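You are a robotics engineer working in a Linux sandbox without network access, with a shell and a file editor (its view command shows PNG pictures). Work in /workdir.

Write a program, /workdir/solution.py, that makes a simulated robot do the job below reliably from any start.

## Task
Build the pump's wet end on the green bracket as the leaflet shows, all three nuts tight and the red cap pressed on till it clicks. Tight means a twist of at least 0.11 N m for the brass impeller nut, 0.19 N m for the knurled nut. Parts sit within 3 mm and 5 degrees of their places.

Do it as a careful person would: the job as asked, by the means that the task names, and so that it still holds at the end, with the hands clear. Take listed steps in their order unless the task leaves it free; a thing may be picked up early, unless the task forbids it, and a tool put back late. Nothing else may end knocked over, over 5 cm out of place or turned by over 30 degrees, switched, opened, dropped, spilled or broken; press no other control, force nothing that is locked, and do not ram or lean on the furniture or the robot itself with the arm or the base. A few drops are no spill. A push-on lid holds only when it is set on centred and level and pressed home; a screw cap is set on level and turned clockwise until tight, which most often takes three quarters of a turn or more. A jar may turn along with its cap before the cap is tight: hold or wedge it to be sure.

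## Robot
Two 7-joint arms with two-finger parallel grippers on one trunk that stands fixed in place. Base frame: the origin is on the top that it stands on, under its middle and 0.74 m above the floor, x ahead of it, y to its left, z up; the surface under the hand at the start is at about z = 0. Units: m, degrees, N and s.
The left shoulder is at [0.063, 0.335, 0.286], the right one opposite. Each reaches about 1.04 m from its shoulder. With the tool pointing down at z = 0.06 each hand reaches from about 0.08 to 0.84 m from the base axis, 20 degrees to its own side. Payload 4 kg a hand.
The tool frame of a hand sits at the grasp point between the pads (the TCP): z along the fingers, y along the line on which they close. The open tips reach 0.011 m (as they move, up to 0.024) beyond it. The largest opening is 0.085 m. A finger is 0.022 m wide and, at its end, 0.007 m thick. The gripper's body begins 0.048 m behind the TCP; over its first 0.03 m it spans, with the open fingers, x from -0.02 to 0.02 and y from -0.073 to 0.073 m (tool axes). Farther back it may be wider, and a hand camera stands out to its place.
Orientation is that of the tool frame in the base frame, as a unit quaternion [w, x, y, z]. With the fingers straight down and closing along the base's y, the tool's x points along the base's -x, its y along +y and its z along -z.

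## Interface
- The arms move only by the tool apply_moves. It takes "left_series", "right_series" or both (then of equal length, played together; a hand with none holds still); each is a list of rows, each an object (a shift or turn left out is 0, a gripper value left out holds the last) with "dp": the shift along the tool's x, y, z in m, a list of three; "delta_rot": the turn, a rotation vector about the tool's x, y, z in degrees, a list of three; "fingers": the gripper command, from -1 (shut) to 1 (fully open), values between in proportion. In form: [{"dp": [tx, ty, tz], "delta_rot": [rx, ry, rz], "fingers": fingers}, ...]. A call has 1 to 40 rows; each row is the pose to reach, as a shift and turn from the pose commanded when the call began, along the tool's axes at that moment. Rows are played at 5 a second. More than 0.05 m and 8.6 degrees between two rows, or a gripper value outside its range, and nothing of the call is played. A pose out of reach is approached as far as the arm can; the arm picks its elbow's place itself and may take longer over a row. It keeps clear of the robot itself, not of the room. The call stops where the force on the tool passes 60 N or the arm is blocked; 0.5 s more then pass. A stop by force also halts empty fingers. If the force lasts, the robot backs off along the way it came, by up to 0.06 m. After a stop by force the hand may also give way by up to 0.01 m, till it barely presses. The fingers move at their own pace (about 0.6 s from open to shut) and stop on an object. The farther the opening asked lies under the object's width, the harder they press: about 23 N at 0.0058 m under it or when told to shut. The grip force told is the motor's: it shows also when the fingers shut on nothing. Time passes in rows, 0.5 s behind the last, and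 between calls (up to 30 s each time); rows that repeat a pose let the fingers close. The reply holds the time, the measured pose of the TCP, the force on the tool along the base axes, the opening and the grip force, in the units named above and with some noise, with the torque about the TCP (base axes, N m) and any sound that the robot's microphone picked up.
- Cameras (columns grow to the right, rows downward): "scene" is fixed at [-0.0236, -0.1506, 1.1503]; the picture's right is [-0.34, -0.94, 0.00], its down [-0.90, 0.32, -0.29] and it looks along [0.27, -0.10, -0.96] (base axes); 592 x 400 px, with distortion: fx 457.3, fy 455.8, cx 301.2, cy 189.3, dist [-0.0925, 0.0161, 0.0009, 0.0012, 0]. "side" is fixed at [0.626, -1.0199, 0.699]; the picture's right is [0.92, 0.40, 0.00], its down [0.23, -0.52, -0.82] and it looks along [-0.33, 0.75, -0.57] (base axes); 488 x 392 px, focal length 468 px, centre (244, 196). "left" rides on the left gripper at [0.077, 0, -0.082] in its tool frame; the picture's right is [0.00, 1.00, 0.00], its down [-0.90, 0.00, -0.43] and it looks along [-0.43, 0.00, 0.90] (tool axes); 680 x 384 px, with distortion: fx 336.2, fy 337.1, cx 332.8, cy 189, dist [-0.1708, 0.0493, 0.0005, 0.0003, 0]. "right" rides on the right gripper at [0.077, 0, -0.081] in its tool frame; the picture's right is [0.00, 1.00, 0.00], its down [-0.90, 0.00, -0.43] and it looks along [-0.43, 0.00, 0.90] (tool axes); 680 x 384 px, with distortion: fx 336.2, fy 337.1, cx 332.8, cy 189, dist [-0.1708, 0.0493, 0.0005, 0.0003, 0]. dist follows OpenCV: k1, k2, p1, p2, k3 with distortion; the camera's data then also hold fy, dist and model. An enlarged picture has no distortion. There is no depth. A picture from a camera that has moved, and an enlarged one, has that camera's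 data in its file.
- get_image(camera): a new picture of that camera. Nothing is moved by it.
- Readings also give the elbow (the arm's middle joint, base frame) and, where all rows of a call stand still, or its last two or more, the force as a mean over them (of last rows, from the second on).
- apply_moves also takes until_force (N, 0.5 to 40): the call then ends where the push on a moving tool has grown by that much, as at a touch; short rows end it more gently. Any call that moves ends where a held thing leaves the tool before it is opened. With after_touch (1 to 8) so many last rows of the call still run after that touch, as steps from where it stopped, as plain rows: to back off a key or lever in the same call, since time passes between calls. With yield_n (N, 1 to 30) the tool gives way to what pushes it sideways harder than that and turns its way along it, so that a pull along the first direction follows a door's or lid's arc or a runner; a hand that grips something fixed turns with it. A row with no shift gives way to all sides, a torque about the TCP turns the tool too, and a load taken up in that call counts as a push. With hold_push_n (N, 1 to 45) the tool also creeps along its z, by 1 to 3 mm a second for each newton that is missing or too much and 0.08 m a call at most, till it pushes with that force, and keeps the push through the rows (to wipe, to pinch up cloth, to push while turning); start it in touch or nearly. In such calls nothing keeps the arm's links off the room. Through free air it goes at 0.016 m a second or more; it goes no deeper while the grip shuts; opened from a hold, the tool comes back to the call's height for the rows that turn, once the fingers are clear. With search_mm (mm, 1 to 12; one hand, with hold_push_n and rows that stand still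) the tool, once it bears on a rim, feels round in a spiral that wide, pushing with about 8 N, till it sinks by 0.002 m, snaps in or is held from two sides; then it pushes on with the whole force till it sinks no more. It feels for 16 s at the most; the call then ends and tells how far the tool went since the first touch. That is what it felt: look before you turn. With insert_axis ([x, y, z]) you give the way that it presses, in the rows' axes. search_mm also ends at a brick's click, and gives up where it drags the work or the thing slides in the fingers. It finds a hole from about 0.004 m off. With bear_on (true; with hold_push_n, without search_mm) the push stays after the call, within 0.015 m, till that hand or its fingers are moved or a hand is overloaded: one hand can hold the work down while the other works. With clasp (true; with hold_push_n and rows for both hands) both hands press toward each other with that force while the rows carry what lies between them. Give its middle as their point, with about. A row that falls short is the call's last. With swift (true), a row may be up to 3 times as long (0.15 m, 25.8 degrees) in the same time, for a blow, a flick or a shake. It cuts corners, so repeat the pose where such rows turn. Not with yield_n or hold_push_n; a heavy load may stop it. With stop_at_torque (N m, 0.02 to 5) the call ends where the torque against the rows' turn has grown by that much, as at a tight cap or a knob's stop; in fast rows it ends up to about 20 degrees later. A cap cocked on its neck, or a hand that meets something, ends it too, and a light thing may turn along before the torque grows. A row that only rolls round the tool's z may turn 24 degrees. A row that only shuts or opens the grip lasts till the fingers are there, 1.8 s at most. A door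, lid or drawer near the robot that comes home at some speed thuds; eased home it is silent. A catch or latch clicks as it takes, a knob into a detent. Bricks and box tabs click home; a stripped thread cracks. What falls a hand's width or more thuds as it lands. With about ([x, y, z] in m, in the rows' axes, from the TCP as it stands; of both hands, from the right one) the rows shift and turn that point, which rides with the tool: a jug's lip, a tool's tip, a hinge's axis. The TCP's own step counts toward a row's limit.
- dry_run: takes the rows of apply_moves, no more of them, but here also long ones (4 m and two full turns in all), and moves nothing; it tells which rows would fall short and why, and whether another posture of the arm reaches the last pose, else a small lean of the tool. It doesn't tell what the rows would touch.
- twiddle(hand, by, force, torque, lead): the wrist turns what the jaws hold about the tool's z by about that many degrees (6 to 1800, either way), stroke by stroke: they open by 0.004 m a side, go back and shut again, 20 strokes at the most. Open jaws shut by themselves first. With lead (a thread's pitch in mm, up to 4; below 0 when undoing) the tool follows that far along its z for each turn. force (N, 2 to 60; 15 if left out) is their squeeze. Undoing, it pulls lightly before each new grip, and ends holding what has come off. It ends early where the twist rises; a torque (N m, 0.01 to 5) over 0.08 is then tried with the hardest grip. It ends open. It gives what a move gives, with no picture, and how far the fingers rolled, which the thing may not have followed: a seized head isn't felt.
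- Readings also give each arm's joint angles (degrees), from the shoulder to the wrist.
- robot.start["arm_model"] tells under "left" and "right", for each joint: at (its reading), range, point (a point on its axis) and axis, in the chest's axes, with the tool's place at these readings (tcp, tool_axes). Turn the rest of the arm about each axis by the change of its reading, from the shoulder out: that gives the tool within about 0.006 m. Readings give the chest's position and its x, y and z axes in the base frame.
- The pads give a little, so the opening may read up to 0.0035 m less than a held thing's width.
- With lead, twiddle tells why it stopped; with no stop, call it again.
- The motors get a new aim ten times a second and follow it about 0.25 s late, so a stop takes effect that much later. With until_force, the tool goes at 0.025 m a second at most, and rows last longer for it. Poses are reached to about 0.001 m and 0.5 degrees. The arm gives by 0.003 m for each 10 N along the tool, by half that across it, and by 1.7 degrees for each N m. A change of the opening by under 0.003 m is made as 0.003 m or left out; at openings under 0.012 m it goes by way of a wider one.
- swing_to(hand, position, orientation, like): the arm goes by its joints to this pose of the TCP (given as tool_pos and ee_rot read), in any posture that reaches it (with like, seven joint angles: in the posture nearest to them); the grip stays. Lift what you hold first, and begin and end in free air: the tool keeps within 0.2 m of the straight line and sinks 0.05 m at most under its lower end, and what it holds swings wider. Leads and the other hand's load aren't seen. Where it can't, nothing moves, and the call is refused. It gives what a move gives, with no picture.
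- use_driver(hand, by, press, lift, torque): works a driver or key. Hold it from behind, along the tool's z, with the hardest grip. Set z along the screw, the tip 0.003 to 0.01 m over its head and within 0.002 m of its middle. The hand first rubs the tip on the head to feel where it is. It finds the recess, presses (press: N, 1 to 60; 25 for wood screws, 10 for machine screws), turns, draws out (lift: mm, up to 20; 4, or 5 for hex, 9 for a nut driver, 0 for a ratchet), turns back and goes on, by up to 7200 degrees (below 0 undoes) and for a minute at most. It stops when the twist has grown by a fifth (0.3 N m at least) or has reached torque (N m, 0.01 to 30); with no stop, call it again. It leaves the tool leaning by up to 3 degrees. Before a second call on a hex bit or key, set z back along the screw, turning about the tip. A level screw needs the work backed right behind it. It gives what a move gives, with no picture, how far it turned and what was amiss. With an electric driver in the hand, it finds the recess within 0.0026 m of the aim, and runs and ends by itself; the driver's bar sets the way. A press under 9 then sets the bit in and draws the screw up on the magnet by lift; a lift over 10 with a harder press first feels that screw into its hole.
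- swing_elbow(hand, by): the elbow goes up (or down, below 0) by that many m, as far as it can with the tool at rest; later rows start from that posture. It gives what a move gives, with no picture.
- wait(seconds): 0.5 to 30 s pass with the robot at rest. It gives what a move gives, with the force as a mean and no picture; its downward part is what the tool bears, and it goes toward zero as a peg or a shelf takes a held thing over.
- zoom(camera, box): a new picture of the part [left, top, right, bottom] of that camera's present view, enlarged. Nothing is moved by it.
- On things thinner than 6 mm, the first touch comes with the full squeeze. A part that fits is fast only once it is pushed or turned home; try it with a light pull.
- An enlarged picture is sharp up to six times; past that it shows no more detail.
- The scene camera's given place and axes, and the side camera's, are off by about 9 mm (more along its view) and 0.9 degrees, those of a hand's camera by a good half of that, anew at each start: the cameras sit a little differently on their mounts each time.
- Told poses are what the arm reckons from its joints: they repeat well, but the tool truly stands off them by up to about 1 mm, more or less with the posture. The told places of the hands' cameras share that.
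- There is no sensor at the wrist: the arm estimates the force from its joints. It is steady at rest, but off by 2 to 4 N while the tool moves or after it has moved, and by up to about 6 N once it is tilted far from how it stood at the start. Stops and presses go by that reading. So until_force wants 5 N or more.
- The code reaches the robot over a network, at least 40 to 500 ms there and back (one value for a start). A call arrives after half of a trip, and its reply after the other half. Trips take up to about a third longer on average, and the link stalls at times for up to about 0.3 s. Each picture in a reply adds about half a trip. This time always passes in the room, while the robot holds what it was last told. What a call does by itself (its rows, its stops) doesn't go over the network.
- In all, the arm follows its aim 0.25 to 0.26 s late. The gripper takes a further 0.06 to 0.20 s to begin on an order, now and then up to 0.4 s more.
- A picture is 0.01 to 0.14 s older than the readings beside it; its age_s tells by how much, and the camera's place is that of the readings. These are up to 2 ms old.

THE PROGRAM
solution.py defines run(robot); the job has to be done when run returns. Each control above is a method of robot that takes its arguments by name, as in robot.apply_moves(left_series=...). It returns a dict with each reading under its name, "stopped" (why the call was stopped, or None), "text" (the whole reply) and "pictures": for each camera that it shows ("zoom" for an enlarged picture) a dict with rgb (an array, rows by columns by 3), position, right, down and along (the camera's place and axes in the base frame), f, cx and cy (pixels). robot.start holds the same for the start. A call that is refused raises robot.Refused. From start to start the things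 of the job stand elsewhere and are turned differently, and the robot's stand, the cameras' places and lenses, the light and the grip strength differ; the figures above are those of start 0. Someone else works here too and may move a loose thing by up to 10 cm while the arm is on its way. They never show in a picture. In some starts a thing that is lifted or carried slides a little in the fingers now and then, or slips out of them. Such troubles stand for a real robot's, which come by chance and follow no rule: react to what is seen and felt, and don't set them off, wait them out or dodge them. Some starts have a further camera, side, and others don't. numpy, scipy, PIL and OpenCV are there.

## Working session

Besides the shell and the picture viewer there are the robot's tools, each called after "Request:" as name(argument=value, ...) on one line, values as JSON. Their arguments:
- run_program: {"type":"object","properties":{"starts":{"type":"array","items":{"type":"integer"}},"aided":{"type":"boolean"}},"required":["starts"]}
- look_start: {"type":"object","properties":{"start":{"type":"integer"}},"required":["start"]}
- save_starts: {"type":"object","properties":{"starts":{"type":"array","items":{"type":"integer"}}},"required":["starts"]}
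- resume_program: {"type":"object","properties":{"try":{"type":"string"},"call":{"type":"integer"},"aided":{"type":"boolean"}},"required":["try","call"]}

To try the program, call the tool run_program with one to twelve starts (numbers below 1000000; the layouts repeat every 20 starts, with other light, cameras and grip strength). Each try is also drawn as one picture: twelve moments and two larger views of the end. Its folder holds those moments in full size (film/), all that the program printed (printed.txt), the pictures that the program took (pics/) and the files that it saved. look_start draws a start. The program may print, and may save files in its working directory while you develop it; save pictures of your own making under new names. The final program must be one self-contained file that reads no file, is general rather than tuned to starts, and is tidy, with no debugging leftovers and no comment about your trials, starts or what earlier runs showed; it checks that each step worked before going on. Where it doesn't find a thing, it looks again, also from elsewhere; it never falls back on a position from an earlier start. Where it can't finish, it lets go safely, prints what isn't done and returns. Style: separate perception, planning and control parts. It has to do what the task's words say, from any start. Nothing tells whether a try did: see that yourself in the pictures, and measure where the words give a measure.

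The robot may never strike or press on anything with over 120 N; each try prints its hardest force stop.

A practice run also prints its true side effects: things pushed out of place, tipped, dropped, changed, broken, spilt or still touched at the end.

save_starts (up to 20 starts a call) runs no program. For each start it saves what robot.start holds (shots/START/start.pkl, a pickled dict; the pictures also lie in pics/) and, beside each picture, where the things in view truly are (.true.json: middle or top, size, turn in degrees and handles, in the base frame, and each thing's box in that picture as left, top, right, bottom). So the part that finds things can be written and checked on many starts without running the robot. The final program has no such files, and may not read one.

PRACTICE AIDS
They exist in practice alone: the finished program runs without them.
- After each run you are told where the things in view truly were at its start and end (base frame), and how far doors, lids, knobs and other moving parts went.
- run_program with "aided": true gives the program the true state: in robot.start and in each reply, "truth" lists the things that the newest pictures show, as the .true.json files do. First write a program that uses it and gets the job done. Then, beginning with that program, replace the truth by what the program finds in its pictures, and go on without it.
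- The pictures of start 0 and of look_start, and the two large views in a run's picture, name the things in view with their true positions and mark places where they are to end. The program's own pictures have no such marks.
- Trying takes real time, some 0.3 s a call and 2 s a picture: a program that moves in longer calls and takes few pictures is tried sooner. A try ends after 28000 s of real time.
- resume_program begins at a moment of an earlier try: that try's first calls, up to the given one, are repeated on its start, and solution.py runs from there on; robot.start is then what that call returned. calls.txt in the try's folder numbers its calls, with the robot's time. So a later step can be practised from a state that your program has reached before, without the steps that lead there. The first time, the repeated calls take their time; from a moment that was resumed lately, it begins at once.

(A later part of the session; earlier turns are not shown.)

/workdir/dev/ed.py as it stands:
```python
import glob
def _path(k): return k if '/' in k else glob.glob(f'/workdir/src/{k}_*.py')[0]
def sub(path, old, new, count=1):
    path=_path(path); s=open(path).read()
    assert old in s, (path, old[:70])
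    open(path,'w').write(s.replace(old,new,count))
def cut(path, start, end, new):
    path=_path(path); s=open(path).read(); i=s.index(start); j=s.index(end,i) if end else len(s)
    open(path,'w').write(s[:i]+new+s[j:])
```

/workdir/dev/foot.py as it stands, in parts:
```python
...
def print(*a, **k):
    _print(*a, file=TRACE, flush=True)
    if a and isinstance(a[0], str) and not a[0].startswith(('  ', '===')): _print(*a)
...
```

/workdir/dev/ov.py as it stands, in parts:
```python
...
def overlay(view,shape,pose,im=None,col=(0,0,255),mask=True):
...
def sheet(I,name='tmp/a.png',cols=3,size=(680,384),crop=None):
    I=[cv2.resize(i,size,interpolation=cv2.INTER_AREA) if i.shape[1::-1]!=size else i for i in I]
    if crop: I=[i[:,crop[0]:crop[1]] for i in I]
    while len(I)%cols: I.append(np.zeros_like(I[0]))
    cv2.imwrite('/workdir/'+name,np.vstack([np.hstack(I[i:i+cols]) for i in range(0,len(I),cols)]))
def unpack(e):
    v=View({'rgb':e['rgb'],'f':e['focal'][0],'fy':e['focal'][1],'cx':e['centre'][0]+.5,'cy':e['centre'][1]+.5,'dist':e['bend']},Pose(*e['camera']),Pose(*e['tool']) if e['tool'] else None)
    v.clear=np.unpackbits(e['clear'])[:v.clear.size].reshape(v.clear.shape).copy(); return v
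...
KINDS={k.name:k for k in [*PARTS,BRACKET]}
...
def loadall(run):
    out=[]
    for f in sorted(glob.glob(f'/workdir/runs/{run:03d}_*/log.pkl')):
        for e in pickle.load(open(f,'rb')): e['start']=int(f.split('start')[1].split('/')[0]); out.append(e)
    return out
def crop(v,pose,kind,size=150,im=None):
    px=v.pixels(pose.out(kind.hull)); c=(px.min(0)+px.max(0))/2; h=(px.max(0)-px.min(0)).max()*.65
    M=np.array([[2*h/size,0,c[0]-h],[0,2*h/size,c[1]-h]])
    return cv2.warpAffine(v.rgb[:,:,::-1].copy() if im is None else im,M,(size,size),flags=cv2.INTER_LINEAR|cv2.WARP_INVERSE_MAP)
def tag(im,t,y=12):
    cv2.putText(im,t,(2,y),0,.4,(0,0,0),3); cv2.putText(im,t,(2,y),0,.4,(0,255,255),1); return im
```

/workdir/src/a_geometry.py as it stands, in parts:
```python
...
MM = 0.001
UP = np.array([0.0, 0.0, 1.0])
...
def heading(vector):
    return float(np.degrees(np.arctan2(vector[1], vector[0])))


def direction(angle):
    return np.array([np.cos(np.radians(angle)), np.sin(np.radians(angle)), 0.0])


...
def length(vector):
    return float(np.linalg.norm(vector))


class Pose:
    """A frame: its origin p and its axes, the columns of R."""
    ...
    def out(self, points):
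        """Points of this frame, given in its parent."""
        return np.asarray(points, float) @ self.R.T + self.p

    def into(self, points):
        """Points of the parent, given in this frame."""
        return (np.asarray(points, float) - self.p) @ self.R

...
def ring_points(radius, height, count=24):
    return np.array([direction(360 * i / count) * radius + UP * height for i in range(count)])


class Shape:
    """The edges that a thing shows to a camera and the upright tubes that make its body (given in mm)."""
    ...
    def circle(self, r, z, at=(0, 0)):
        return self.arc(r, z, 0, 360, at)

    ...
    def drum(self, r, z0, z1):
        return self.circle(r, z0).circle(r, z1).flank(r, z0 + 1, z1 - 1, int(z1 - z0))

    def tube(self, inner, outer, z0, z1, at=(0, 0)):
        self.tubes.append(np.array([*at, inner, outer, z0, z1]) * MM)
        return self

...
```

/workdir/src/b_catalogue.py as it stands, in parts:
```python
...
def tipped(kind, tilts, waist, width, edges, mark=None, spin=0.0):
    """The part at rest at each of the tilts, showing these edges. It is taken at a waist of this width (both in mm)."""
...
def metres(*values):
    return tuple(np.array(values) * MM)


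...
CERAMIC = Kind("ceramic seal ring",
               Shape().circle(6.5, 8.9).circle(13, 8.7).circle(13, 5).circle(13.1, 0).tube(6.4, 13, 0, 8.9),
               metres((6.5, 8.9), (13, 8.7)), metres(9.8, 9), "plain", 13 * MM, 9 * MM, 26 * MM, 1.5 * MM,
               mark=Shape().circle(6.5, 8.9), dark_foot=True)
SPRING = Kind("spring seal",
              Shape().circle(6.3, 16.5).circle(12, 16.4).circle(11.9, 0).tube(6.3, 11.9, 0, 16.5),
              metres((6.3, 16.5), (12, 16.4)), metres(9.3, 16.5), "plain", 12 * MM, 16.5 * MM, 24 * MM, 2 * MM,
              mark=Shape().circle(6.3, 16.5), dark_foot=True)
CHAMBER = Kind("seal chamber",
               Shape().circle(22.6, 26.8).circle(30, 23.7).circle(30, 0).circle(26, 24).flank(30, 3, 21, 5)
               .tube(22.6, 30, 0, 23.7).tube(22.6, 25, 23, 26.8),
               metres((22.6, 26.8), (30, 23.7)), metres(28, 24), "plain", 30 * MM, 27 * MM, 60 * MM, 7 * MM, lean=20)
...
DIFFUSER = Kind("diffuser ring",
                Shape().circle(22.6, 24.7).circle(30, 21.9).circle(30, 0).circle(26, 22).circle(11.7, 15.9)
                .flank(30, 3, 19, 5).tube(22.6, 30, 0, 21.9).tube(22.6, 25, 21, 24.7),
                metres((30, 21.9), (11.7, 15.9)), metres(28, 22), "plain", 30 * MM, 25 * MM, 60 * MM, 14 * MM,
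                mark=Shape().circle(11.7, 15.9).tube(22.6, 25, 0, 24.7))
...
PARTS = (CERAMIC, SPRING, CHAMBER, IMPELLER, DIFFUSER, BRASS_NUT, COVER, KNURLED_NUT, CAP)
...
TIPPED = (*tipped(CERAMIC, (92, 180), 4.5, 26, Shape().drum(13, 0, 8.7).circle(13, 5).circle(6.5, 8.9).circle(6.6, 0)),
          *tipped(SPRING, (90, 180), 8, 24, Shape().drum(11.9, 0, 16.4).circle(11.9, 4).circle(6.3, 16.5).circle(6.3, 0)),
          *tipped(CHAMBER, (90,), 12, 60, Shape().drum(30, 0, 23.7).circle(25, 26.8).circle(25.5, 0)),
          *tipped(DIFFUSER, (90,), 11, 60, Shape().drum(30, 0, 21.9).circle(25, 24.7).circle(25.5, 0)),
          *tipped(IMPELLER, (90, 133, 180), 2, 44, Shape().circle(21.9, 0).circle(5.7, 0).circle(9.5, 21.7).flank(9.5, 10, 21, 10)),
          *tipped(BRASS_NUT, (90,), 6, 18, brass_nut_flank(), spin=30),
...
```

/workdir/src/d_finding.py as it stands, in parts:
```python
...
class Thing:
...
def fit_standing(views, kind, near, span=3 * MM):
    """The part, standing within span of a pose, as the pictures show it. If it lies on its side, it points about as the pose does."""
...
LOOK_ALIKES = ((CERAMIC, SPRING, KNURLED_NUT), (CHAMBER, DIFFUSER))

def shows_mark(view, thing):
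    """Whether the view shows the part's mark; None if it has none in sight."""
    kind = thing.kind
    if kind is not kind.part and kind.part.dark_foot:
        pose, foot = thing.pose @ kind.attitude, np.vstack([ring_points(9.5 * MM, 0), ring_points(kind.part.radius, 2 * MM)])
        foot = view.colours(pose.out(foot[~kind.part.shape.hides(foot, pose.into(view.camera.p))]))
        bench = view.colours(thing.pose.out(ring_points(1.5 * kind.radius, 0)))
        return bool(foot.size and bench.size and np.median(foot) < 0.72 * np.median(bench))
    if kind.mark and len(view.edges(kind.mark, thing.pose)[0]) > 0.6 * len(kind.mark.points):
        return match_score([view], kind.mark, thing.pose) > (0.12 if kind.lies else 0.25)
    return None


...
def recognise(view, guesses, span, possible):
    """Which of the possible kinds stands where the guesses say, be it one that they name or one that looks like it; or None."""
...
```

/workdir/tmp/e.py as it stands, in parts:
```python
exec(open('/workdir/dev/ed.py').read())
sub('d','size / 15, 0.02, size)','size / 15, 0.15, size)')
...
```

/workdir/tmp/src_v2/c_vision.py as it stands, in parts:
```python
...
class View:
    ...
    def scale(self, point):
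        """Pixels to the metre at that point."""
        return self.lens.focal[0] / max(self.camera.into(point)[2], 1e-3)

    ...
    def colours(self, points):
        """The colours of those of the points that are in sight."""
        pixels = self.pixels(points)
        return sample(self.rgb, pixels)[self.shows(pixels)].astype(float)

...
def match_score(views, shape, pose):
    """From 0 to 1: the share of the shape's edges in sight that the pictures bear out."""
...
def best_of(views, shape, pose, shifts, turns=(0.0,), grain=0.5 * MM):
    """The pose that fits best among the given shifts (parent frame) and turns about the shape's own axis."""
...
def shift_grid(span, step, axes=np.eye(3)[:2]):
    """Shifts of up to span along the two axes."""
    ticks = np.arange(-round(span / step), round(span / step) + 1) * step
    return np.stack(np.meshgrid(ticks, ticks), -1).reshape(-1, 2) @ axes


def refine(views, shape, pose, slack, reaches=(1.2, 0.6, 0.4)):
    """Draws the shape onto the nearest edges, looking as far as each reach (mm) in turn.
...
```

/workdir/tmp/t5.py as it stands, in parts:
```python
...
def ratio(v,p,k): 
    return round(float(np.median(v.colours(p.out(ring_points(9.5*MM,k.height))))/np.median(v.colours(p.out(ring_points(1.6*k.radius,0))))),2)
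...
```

View /workdir/tmp/a.png

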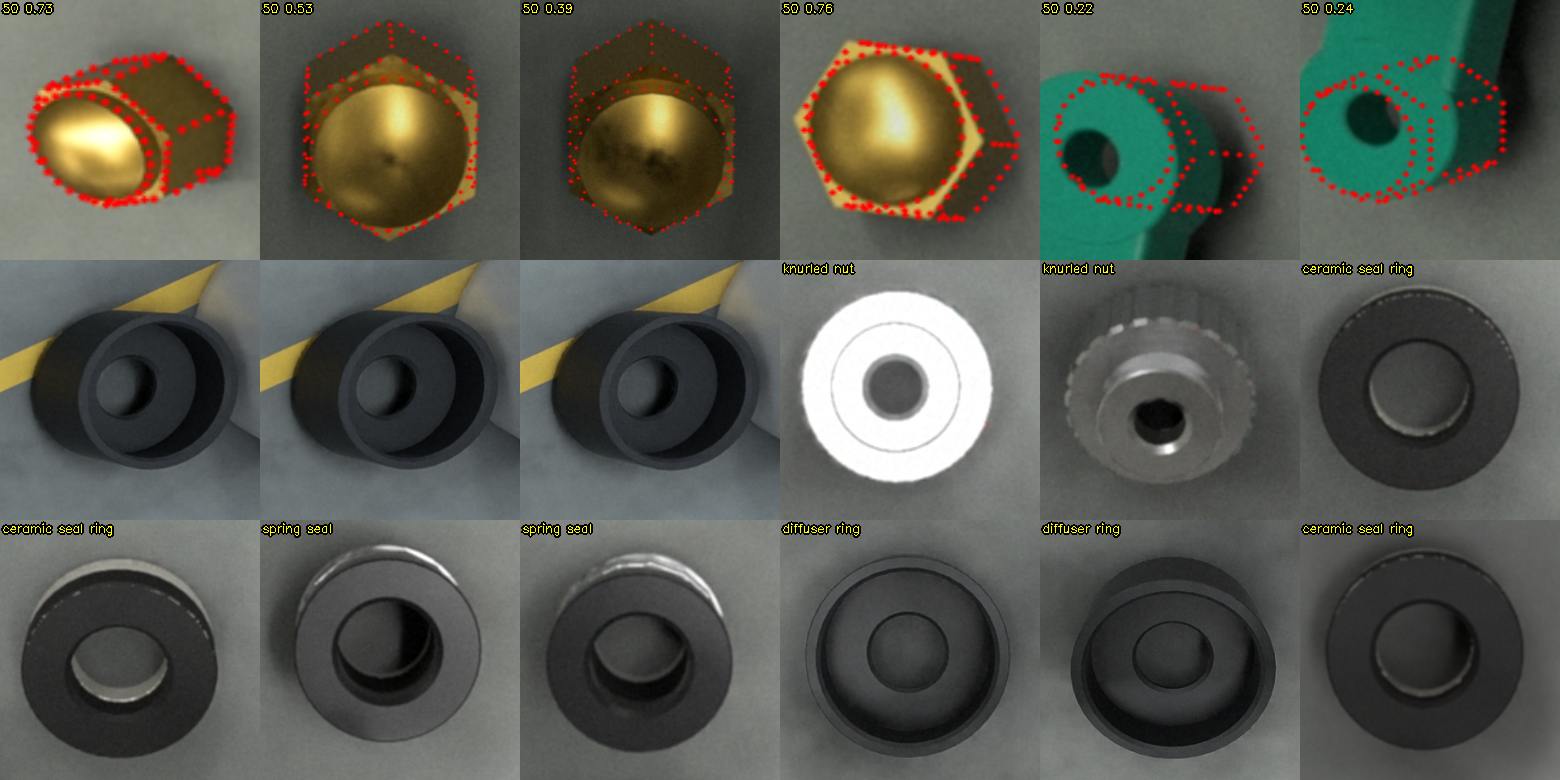

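```bash
cd /workdir; cat > tmp/v2.py <<'E'
exec(open('/workdir/dev/ov.py').read())
V=[]
for e in loadall(26):
    if e['tag']=='rec' and 'kind' in e and e['start']==52 and e['kind']=='seal chamber' and e['score']<.6: V.append((CHAMBER,unpack(e),Pose(*e['pose']).p))
for e in loadall(24)+loadall(25):
    if e['tag']=='tip' and e['truth'] and e['truth']['tilt']>170 and e['kind']=='diffuser ring': V.append((DIFFUSER,unpack(e),np.array(e['truth']['centre'])))
for k,v,p in V:
    H={CHAMBER:26.8,DIFFUSER:24.7}[k]
    top=Shape().circle(30,H).circle(25.7,H)
    pose=best_of([v],top,Pose(p*[1,1,0]),shift_grid(4*MM,.3*MM)); pose=refine([v],top,pose,[2,2,.3,0,0,0])
    print(k.name,pose.p*1e3,round(match_score([v],top,pose),2))
    S=[(match_score([v],Shape().circle(r,z).tube(25.8,30,3,H),pose),r,z) for r in np.r_[np.arange(10.5,13,.2),np.arange(21.5,31,.2)] for z in np.arange(0,28,.5)]
    S.sort(reverse=True); out=[]
    for s,r,z in S:
        if all(abs(r-a)>.9 or abs(z-b)>2.5 for _,a,b in out): out.append((round(s,2),round(r,1),z))
        if len(out)>7: break
    print('   ',[(s,r,round(H-z,1)) for s,r,z in out])
E
python tmp/v2.py
```

```text
seal chamber [402.2  103.47  -0.76] 0.76
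    [(0.97, 22.7, 18.3), (0.97, 29.9, 2.8), (0.96, 30.3, 6.8), (0.96, 22.3, 15.3), (0.95, 30.5, 10.3), (0.93, 23.3, 21.3), (0.89, 30.7, 13.3), (0.85, 29.9, -0.2)]
seal chamber [402.55 103.39  -0.52] 0.64
    [(0.96, 29.9, 2.3), (0.96, 30.3, 6.3), (0.96, 23.1, 19.3), (0.95, 22.5, 16.3), (0.91, 30.7, 10.3), (0.8, 30.9, 13.3), (0.8, 26.9, -0.7), (0.78, 23.5, 22.3)]
seal chamber [402.47 103.25  -0.93] 0.72
    [(0.96, 29.9, 1.8), (0.95, 30.3, 4.8), (0.93, 22.7, 17.3), (0.89, 23.3, 20.3), (0.88, 30.5, 7.8), (0.77, 30.7, 11.3), (0.75, 25.9, 26.8), (0.75, 27.1, -0.7)]
diffuser ring [ 389.71 -576.03    0.11] 0.69
    [(0.9, 12.9, 11.2), (0.85, 12.9, 14.2), (0.82, 12.5, 8.2), (0.8, 26.1, 0.7), (0.78, 26.7, -2.3), (0.76, 25.3, -2.3), (0.67, 26.1, 3.7), (0.65, 11.9, 5.2)]
diffuser ring [ 389.38 -576.33    0.02] 0.72
    [(0.81, 26.1, 1.2), (0.79, 29.9, -1.3), (0.75, 12.9, 12.2), (0.71, 29.5, 23.7), (0.68, 11.7, 12.7), (0.62, 29.9, 19.7), (0.6, 26.1, 12.7), (0.58, 27.1, -0.8)]
```

```bash
cd /workdir; cat > tmp/v3.py <<'E'
exec(open('/workdir/dev/ov.py').read())
V=[]
for e in loadall(26)+loadall(21)+loadall(17):
    if e['tag']=='rec' and e.get('kind')=='spring seal' and e.get('lie',0) in (0,180): V.append([e['start'],unpack(e),Pose(*e['pose']),False])
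n=0
for x in V:
    if x[0]==53:
        n+=1; x[3]=n>6
for e in loadall(24)+loadall(25):
    if e['tag']=='tip' and e['truth'] and e['truth']['tilt']>170 and e['kind']=='spring seal': 
        v=unpack(e); V.append([0,v,fit_standing([v],SPRING,Pose(np.array(e['truth']['centre'])*[1,1,0])).pose,True])
R=[]
for s,v,p,down in V:
    def band(zs):
        P=np.vstack([ring_points(12*MM,z*MM,48) for z in zs]); eye=p.into(v.camera.p)
        P=P[(P[:,:2]@eye[:2])/length(eye[:2])>6*MM]; return v.colours(p.out(P)).mean(1)
    eye=p.into(v.camera.p); ang=np.degrees(np.arctan2(length(eye[:2]),eye[2]))
    face=v.colours(p.out(ring_points(9.5*MM,16.5*MM))).mean(1); bench=np.median(v.colours(p.out(ring_points(18*MM,0))))
    up,lo=band([13.5,14.5,15.5]),band([1,2,3])
    R.append((down,s,round(ang),round(v.scale(p.p)*MM,1),round(np.median(face)/bench,2),round(np.median(up)/bench,2),round(np.median(lo)/bench,2),round(np.percentile(up,85)/bench,2),round(np.percentile(lo,85)/bench,2)))
R=np.array(R,float)
for d in (0,1):
    X=R[R[:,0]==d]; ratio=X[:,7]/X[:,8]; print('down',d,len(X)); o=np.argsort(ratio if not d else -ratio)
    print(np.c_[X[o],ratio[o],(X[:,5]/X[:,6])[o]][:12,1:])
E
python tmp/v3.py
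```

```text
down 0 210
[[43.   34.    2.7   1.53  0.71  0.78  0.84  0.83  1.01  0.91]
 [43.   34.    2.7   1.5   0.72  0.77  0.86  0.84  1.02  0.94]
 [43.   34.    2.7   1.49  0.72  0.78  0.92  0.83  1.11  0.92]
 [43.   19.    3.1   1.7   0.73  0.7   0.9   0.76  1.18  1.04]
 [40.    8.    3.8   2.51  0.94  0.62  1.05  0.74  1.42  1.52]
 [53.    9.    2.8   2.2   0.93  0.67  1.12  0.75  1.49  1.39]
 [43.   25.    6.5   0.96  0.78  0.42  0.83  0.51  1.63  1.86]
 [42.   24.    3.7   1.59  0.76  0.37  0.82  0.47  1.74  2.05]
 [52.   25.    6.5   1.37  0.78  0.37  0.81  0.46  1.76  2.11]
 [48.   25.    6.4   1.69  0.79  0.38  0.85  0.47  1.81  2.08]
 [49.   11.    3.3   2.31  0.88  0.52  1.04  0.57  1.82  1.69]
 [48.   14.    3.8   2.61  0.79  0.39  0.85  0.46  1.85  2.03]]
down 1 13
[[ 0.   15.    4.6   0.41  0.75  0.84  1.25  0.92  1.36  0.89]
 [ 0.   11.    5.6   0.71  0.65  0.69  1.01  0.9   1.12  0.94]
 [53.   26.    5.1   0.3   0.46  0.86  0.58  1.    0.58  0.53]
 [53.   26.    4.2   0.41  0.39  0.75  0.5   0.92  0.54  0.52]
 [53.   25.    5.6   0.35  0.45  0.86  0.55  1.1   0.5   0.52]
 [53.   26.    5.6   0.34  0.43  0.86  0.54  1.12  0.48  0.5 ]
 [53.   26.    5.6   0.35  0.45  0.86  0.54  1.16  0.47  0.52]
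 [53.   26.    5.6   0.34  0.43  0.85  0.52  1.12  0.46  0.51]
 [53.   48.    5.4   1.24  0.21  0.67  0.37  1.48  0.25  0.31]
 [53.   48.    5.4   1.33  0.2   0.69  0.38  1.74  0.22  0.29]
 [53.   49.    5.3   1.32  0.2   0.69  0.38  1.79  0.21  0.29]
 [53.   48.    5.4   1.25  0.18  0.67  0.37  1.83  0.2   0.27]]
```

```bash
cd /workdir; python - <<'E'
import glob,re,collections
D=collections.defaultdict(list)
for f in sorted(glob.glob('runs/02[16]_*/trace.txt')):
    L=open(f).read().split('\n')
    for i,l in enumerate(L):
        m=re.match(r'  seated (.*?) \[.*tilt=([\d.]+) s=([\d.]+) off \[(.*?)\].*true-est \[(.*?)\]',l)
        if m:
            final=L[i+1].startswith('===')
            off=eval(m[4]); te=eval(m[5]); there=max(map(abs,te[:2]))<4
            D[m[1],final,there].append((float(m[3]),off[2],round(off[2]+te[2],1)))
for k in sorted(D):
    v=sorted(D[k]); print(k,len(v),'scores',[x[0] for x in v[:4]],v[-1][0],'off',min(x[1] for x in v),max(x[1] for x in v),'true',min(x[2] for x in v),max(x[2] for x in v))
E
```

```text
('brass nut', False, False) 1 scores [0.15] 0.15 off 0.3 0.3 true -125.2 -125.2
('brass nut', False, True) 12 scores [0.5, 0.53, 0.56, 0.56] 0.62 off -0.9 5.6 true 0.1 5.1
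('brass nut', True, False) 5 scores [0.16, 0.16, 0.17, 0.18] 0.18 off -4.2 -1.4 true -125.1 -124.9
('ceramic seal ring', False, False) 4 scores [0.11, 0.12, 0.13, 0.14] 0.14 off 17.9 18.9 true -33.5 -25.5
('ceramic seal ring', False, True) 5 scores [0.78, 0.78, 0.78, 0.79] 0.79 off -0.4 1.8 true 0.6 0.8
('ceramic seal ring', True, True) 4 scores [0.77, 0.78, 0.78, 0.8] 0.8 off -0.4 0.8 true 0.6 0.6
('diffuser ring', False, False) 4 scores [0.19, 0.21, 0.22, 0.29] 0.29 off -5.7 -2.4 true -57.4 -57.2
('diffuser ring', False, True) 10 scores [0.6, 0.63, 0.64, 0.64] 0.74 off -0.5 0.7 true 0.6 0.8
('diffuser ring', True, False) 5 scores [0.27, 0.31, 0.32, 0.32] 0.33 off -5.3 -2.6 true -57.4 -57.2
('diffuser ring', True, True) 8 scores [0.23, 0.24, 0.27, 0.28] 0.67 off -5.5 7.0 true -21.4 6.8
('impeller', False, False) 2 scores [0.18, 0.34] 0.34 off -0.4 9.0 true -59.4 -59.4
('impeller', False, True) 15 scores [0.5, 0.52, 0.54, 0.55] 0.7 off -0.5 1.6 true 0.5 0.8
('impeller', True, False) 5 scores [0.31, 0.35, 0.37, 0.41] 0.48 off -2.3 1.0 true -62.4 -59.2
('impeller', True, True) 15 scores [0.2, 0.24, 0.24, 0.26] 0.67 off -1.2 3.6 true -22.4 0.8
('inlet cover', False, True) 4 scores [0.61, 0.62, 0.63, 0.64] 0.64 off -1.3 -0.4 true 0.1 0.4
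('inlet cover', True, False) 4 scores [0.11, 0.14, 0.14, 0.2] 0.2 off 2.9 6.8 true -101.9 -101.7
('knurled nut', False, True) 21 scores [0.23, 0.24, 0.25, 0.27] 0.83 off -1.1 4.4 true -0.3 3.9
('knurled nut', True, False) 8 scores [0.01, 0.04, 0.04, 0.04] 0.1 off -4.6 11.7 true -117.4 1.8
('red cap', False, True) 1 scores [0.8] 0.8 off 1.2 1.2 true 0.7 0.7
('red cap', True, False) 1 scores [0.09] 0.09 off 5.7 5.7 true -143.4 -143.4
('seal chamber', False, False) 1 scores [0.13] 0.13 off -2.9 -2.9 true -33.4 -33.4
('seal chamber', False, True) 5 scores [0.73, 0.73, 0.74, 0.76] 0.81 off -0.2 0.4 true 0.6 0.8
('seal chamber', True, False) 5 scores [0.11, 0.11, 0.11, 0.11] 0.12 off -3.1 6.0 true -33.4 -33.2
('seal chamber', True, True) 2 scores [0.39, 0.9] 0.9 off -6.2 -0.6 true 0.6 3.6
('spring seal', False, False) 3 scores [0.2, 0.2, 0.22] 0.22 off -3.3 -1.4 true -43.2 -43.2
('spring seal', False, True) 5 scores [0.68, 0.74, 0.74, 0.75] 0.76 off -1.9 1.1 true -0.2 0.1
('spring seal', True, False) 5 scores [0.16, 0.2, 0.2, 0.21] 0.27 off -5.7 1.4 true -43.2 -43.0
('spring seal', True, True) 2 scores [0.7, 0.77] 0.77 off -1.5 -1.0 true -0.1 -0.1
```

```bash
cd /workdir; cp -r src tmp/src_v3; cat > tmp/e1.py <<'E'
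exec(open('/workdir/dev/ed.py').read())
# catalogue
sub('b',""".tube(22.6, 30, 0, 23.7).tube(22.6, 25, 23, 26.8),""",""".tube(26, 30, 0, 23.7).tube(22.6, 25.5, 17.5, 26.8),""")
sub('b',""".flank(30, 3, 19, 5).tube(22.6, 30, 0, 21.9).tube(22.6, 25, 21, 24.7),""",""".flank(30, 3, 19, 5).tube(26, 30, 0, 21.9).tube(22.6, 25.5, 12.5, 24.7),""")
sub('b',"""          *tipped(CHAMBER, (90,), 12, 60, Shape().drum(30, 0, 23.7).circle(25, 26.8).circle(25.5, 0)),
          *tipped(DIFFUSER, (90,), 11, 60, Shape().drum(30, 0, 21.9).circle(25, 24.7).circle(25.5, 0)),
""","""          *tipped(CHAMBER, (90, 180), 12, 60, Shape().drum(30, 0, 23.7).circle(25, 26.8).circle(26, 0).circle(22.6, 17.5)),
          *tipped(DIFFUSER, (90,), 11, 60, Shape().drum(30, 0, 21.9).circle(25, 24.7).circle(26, 0)),
          *tipped(DIFFUSER, (180,), 11, 60, Shape().drum(30, 0, 21.9).circle(26, 0).circle(12.9, 12.5), Shape().circle(12.9, 12.5)),
""")
# dark foot
sub('d',"""def shows_mark(view, thing):""",'''def has_dark_foot(view, kind, pose):
    """Whether a seal in this pose is darker round its foot than round its top or, seen end on, darker than the bench."""
    eye = pose.into(view.camera.p)
    if length(eye[:2]) > 0.36 * abs(eye[2]):
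        flank = np.array([direction(heading(eye) + by) * kind.radius + UP * z for by in range(-60, 61, 6) for z in metres(1, 2, 3)])
        foot, other, rank = flank, flank + UP * (kind.height - 4 * MM), 85
    else:
        foot, other, rank = ring_points(9.5 * MM, 0), ring_points(1.5 * kind.radius, kind.height), 50
    foot, other = (view.colours(pose.out(points)) for points in (foot, other))
    return bool(foot.size and other.size and np.percentile(foot, rank) < 0.75 * np.percentile(other, rank))


def shows_mark(view, thing):''')
cut('d',"        pose, foot = thing.pose @ kind.attitude","    if kind.mark and len","        return has_dark_foot(view, kind.part, thing.pose @ kind.attitude)\n")
E
python tmp/e1.py; cat > tmp/t7.py <<'E'
exec(open('/workdir/dev/ov.py').read()); import collections
C=collections.Counter(); I=[]
def test(s,v,k,p,down):
    fam=next(f for f in LOOK_ALIKES if k in f)
    r=recognise(v,[Thing(k,p)],4*MM,[x for x in PARTS+TIPPED if x.part is k or x in fam])
    ang=round(np.degrees(np.arctan2(length((v.camera.p-p.p)[:2]),v.camera.p[2])))
    key=(k.name,down,r and r.kind.part is k and round(r.kind.attitude.tilt)); C[key]+=1
    if key[2]!=180*down or key[2] is False:
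        I.append(tag(tag(crop(v,p,k,160,overlay(v,r.kind.shape if r else None,r.pose if r else None)),f"{s} {k.name[:6]} {down} -> {r and r.kind.name[:4]} {r and round(r.kind.attitude.tilt)}"),f"{r and round(r.score,2)} a{ang} d{v.camera.p[2]:.2f}",26))
n=0
for e in loadall(26)+loadall(21):
    if e['tag']!='rec' or 'kind' not in e or e.get('lie',0)==90: continue
    k=KINDS[e['kind']]; p=Pose(*e['pose'])
    if k not in (CHAMBER,DIFFUSER,SPRING,CERAMIC): continue
    down=0
    if e['start']==53 and k is SPRING: n+=1; down=int(n>6)
    if e['start']==52 and k is CHAMBER: down=int(p.p[1]<.15)
    if e['start']==51 and k is SPRING and C[k.name,0,0]>25: continue
    test(e['start'],unpack(e),k,p,down)
for e in loadall(26):
    if e['tag']=='rec' and e['start']==52 and length(e['guesses'][0][1][0][:2]-[.077,-.261])<.003: test(52,unpack(e),DIFFUSER,Pose([.073,-.25,0]),1)
for e in loadall(24)+loadall(25):
    if e['tag']=='tip' and e['truth'] and e['truth']['tilt']>170 and e['kind']!='knurled nut': test(0,unpack(e),KINDS[e['kind']],Pose(np.array(e['truth']['centre'])*[1,1,0]),1)
print(sorted(C.items(),key=str)); sheet(I[:50],cols=10,size=(160,160))
E
time python tmp/t7.py
```

```text
Traceback (most recent call last):
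  File "/workdir/tmp/t7.py", line 23, in <module>
    if e['tag']=='tip' and e['truth'] and e['truth']['tilt']>170 and e['kind']!='knurled nut': test(0,unpack(e),KINDS[e['kind']],Pose(np.array(e['truth']['centre'])*[1,1,0]),1)
                                                                                               ~~~~^^^^^^^^^^^^^^^^^^^^^^^^^^^^^^^^^^^^^^^^^^^^^^^^^^^^^^^^^^^^^^^^^^^^^^^^^^^^^
  File "/workdir/tmp/t7.py", line 4, in test
    fam=next(f for f in LOOK_ALIKES if k in f)
StopIteration

real	5m58.986s
user	5m59.299s
sys	0m14.559s
```

View /workdir/tmp/a.png

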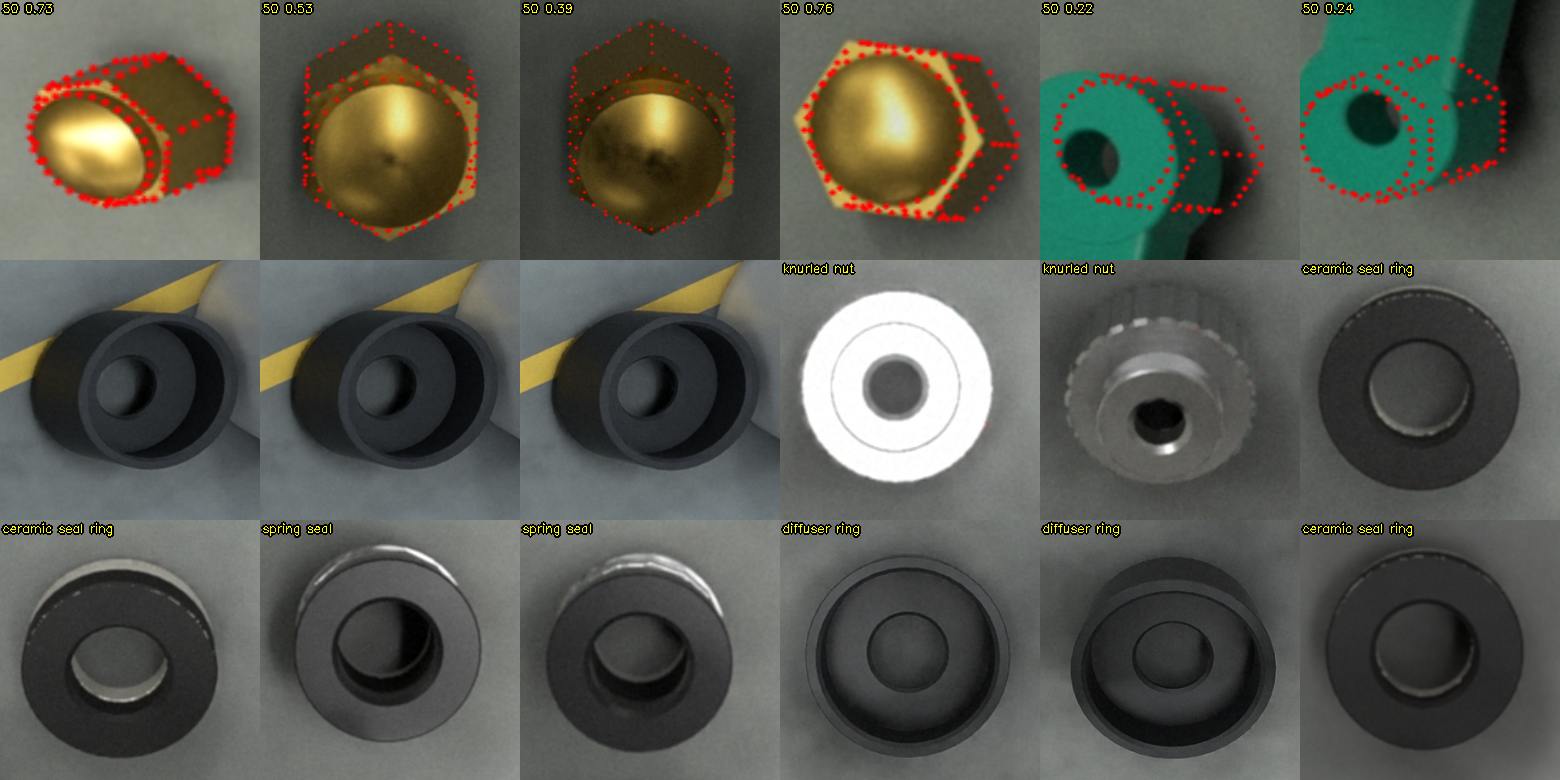

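```bash
cd /workdir; sed -i 's/fam=next(f for f in LOOK_ALIKES if k in f)/fam=next((f for f in LOOK_ALIKES if k in f),())/; s/if x.part is k or x in fam\]/if x.part is k and (down or not x.lies) or x in fam]/' tmp/t7.py; time python tmp/t7.py
```

```text
[(('ceramic seal ring', 0, 0), 57), (('ceramic seal ring', 0, None), 2), (('ceramic seal ring', 1, 180), 4), (('diffuser ring', 0, 0), 95), (('diffuser ring', 0, 180), 5), (('diffuser ring', 1, 180), 4), (('impeller', 1, 180), 2), (('red cap', 1, 180), 2), (('seal chamber', 0, 0), 33), (('seal chamber', 1, 180), 4), (('spring seal', 0, 0), 64), (('spring seal', 1, 180), 13)]
real	0m53.586s
user	0m52.015s
sys	0m3.416s
```

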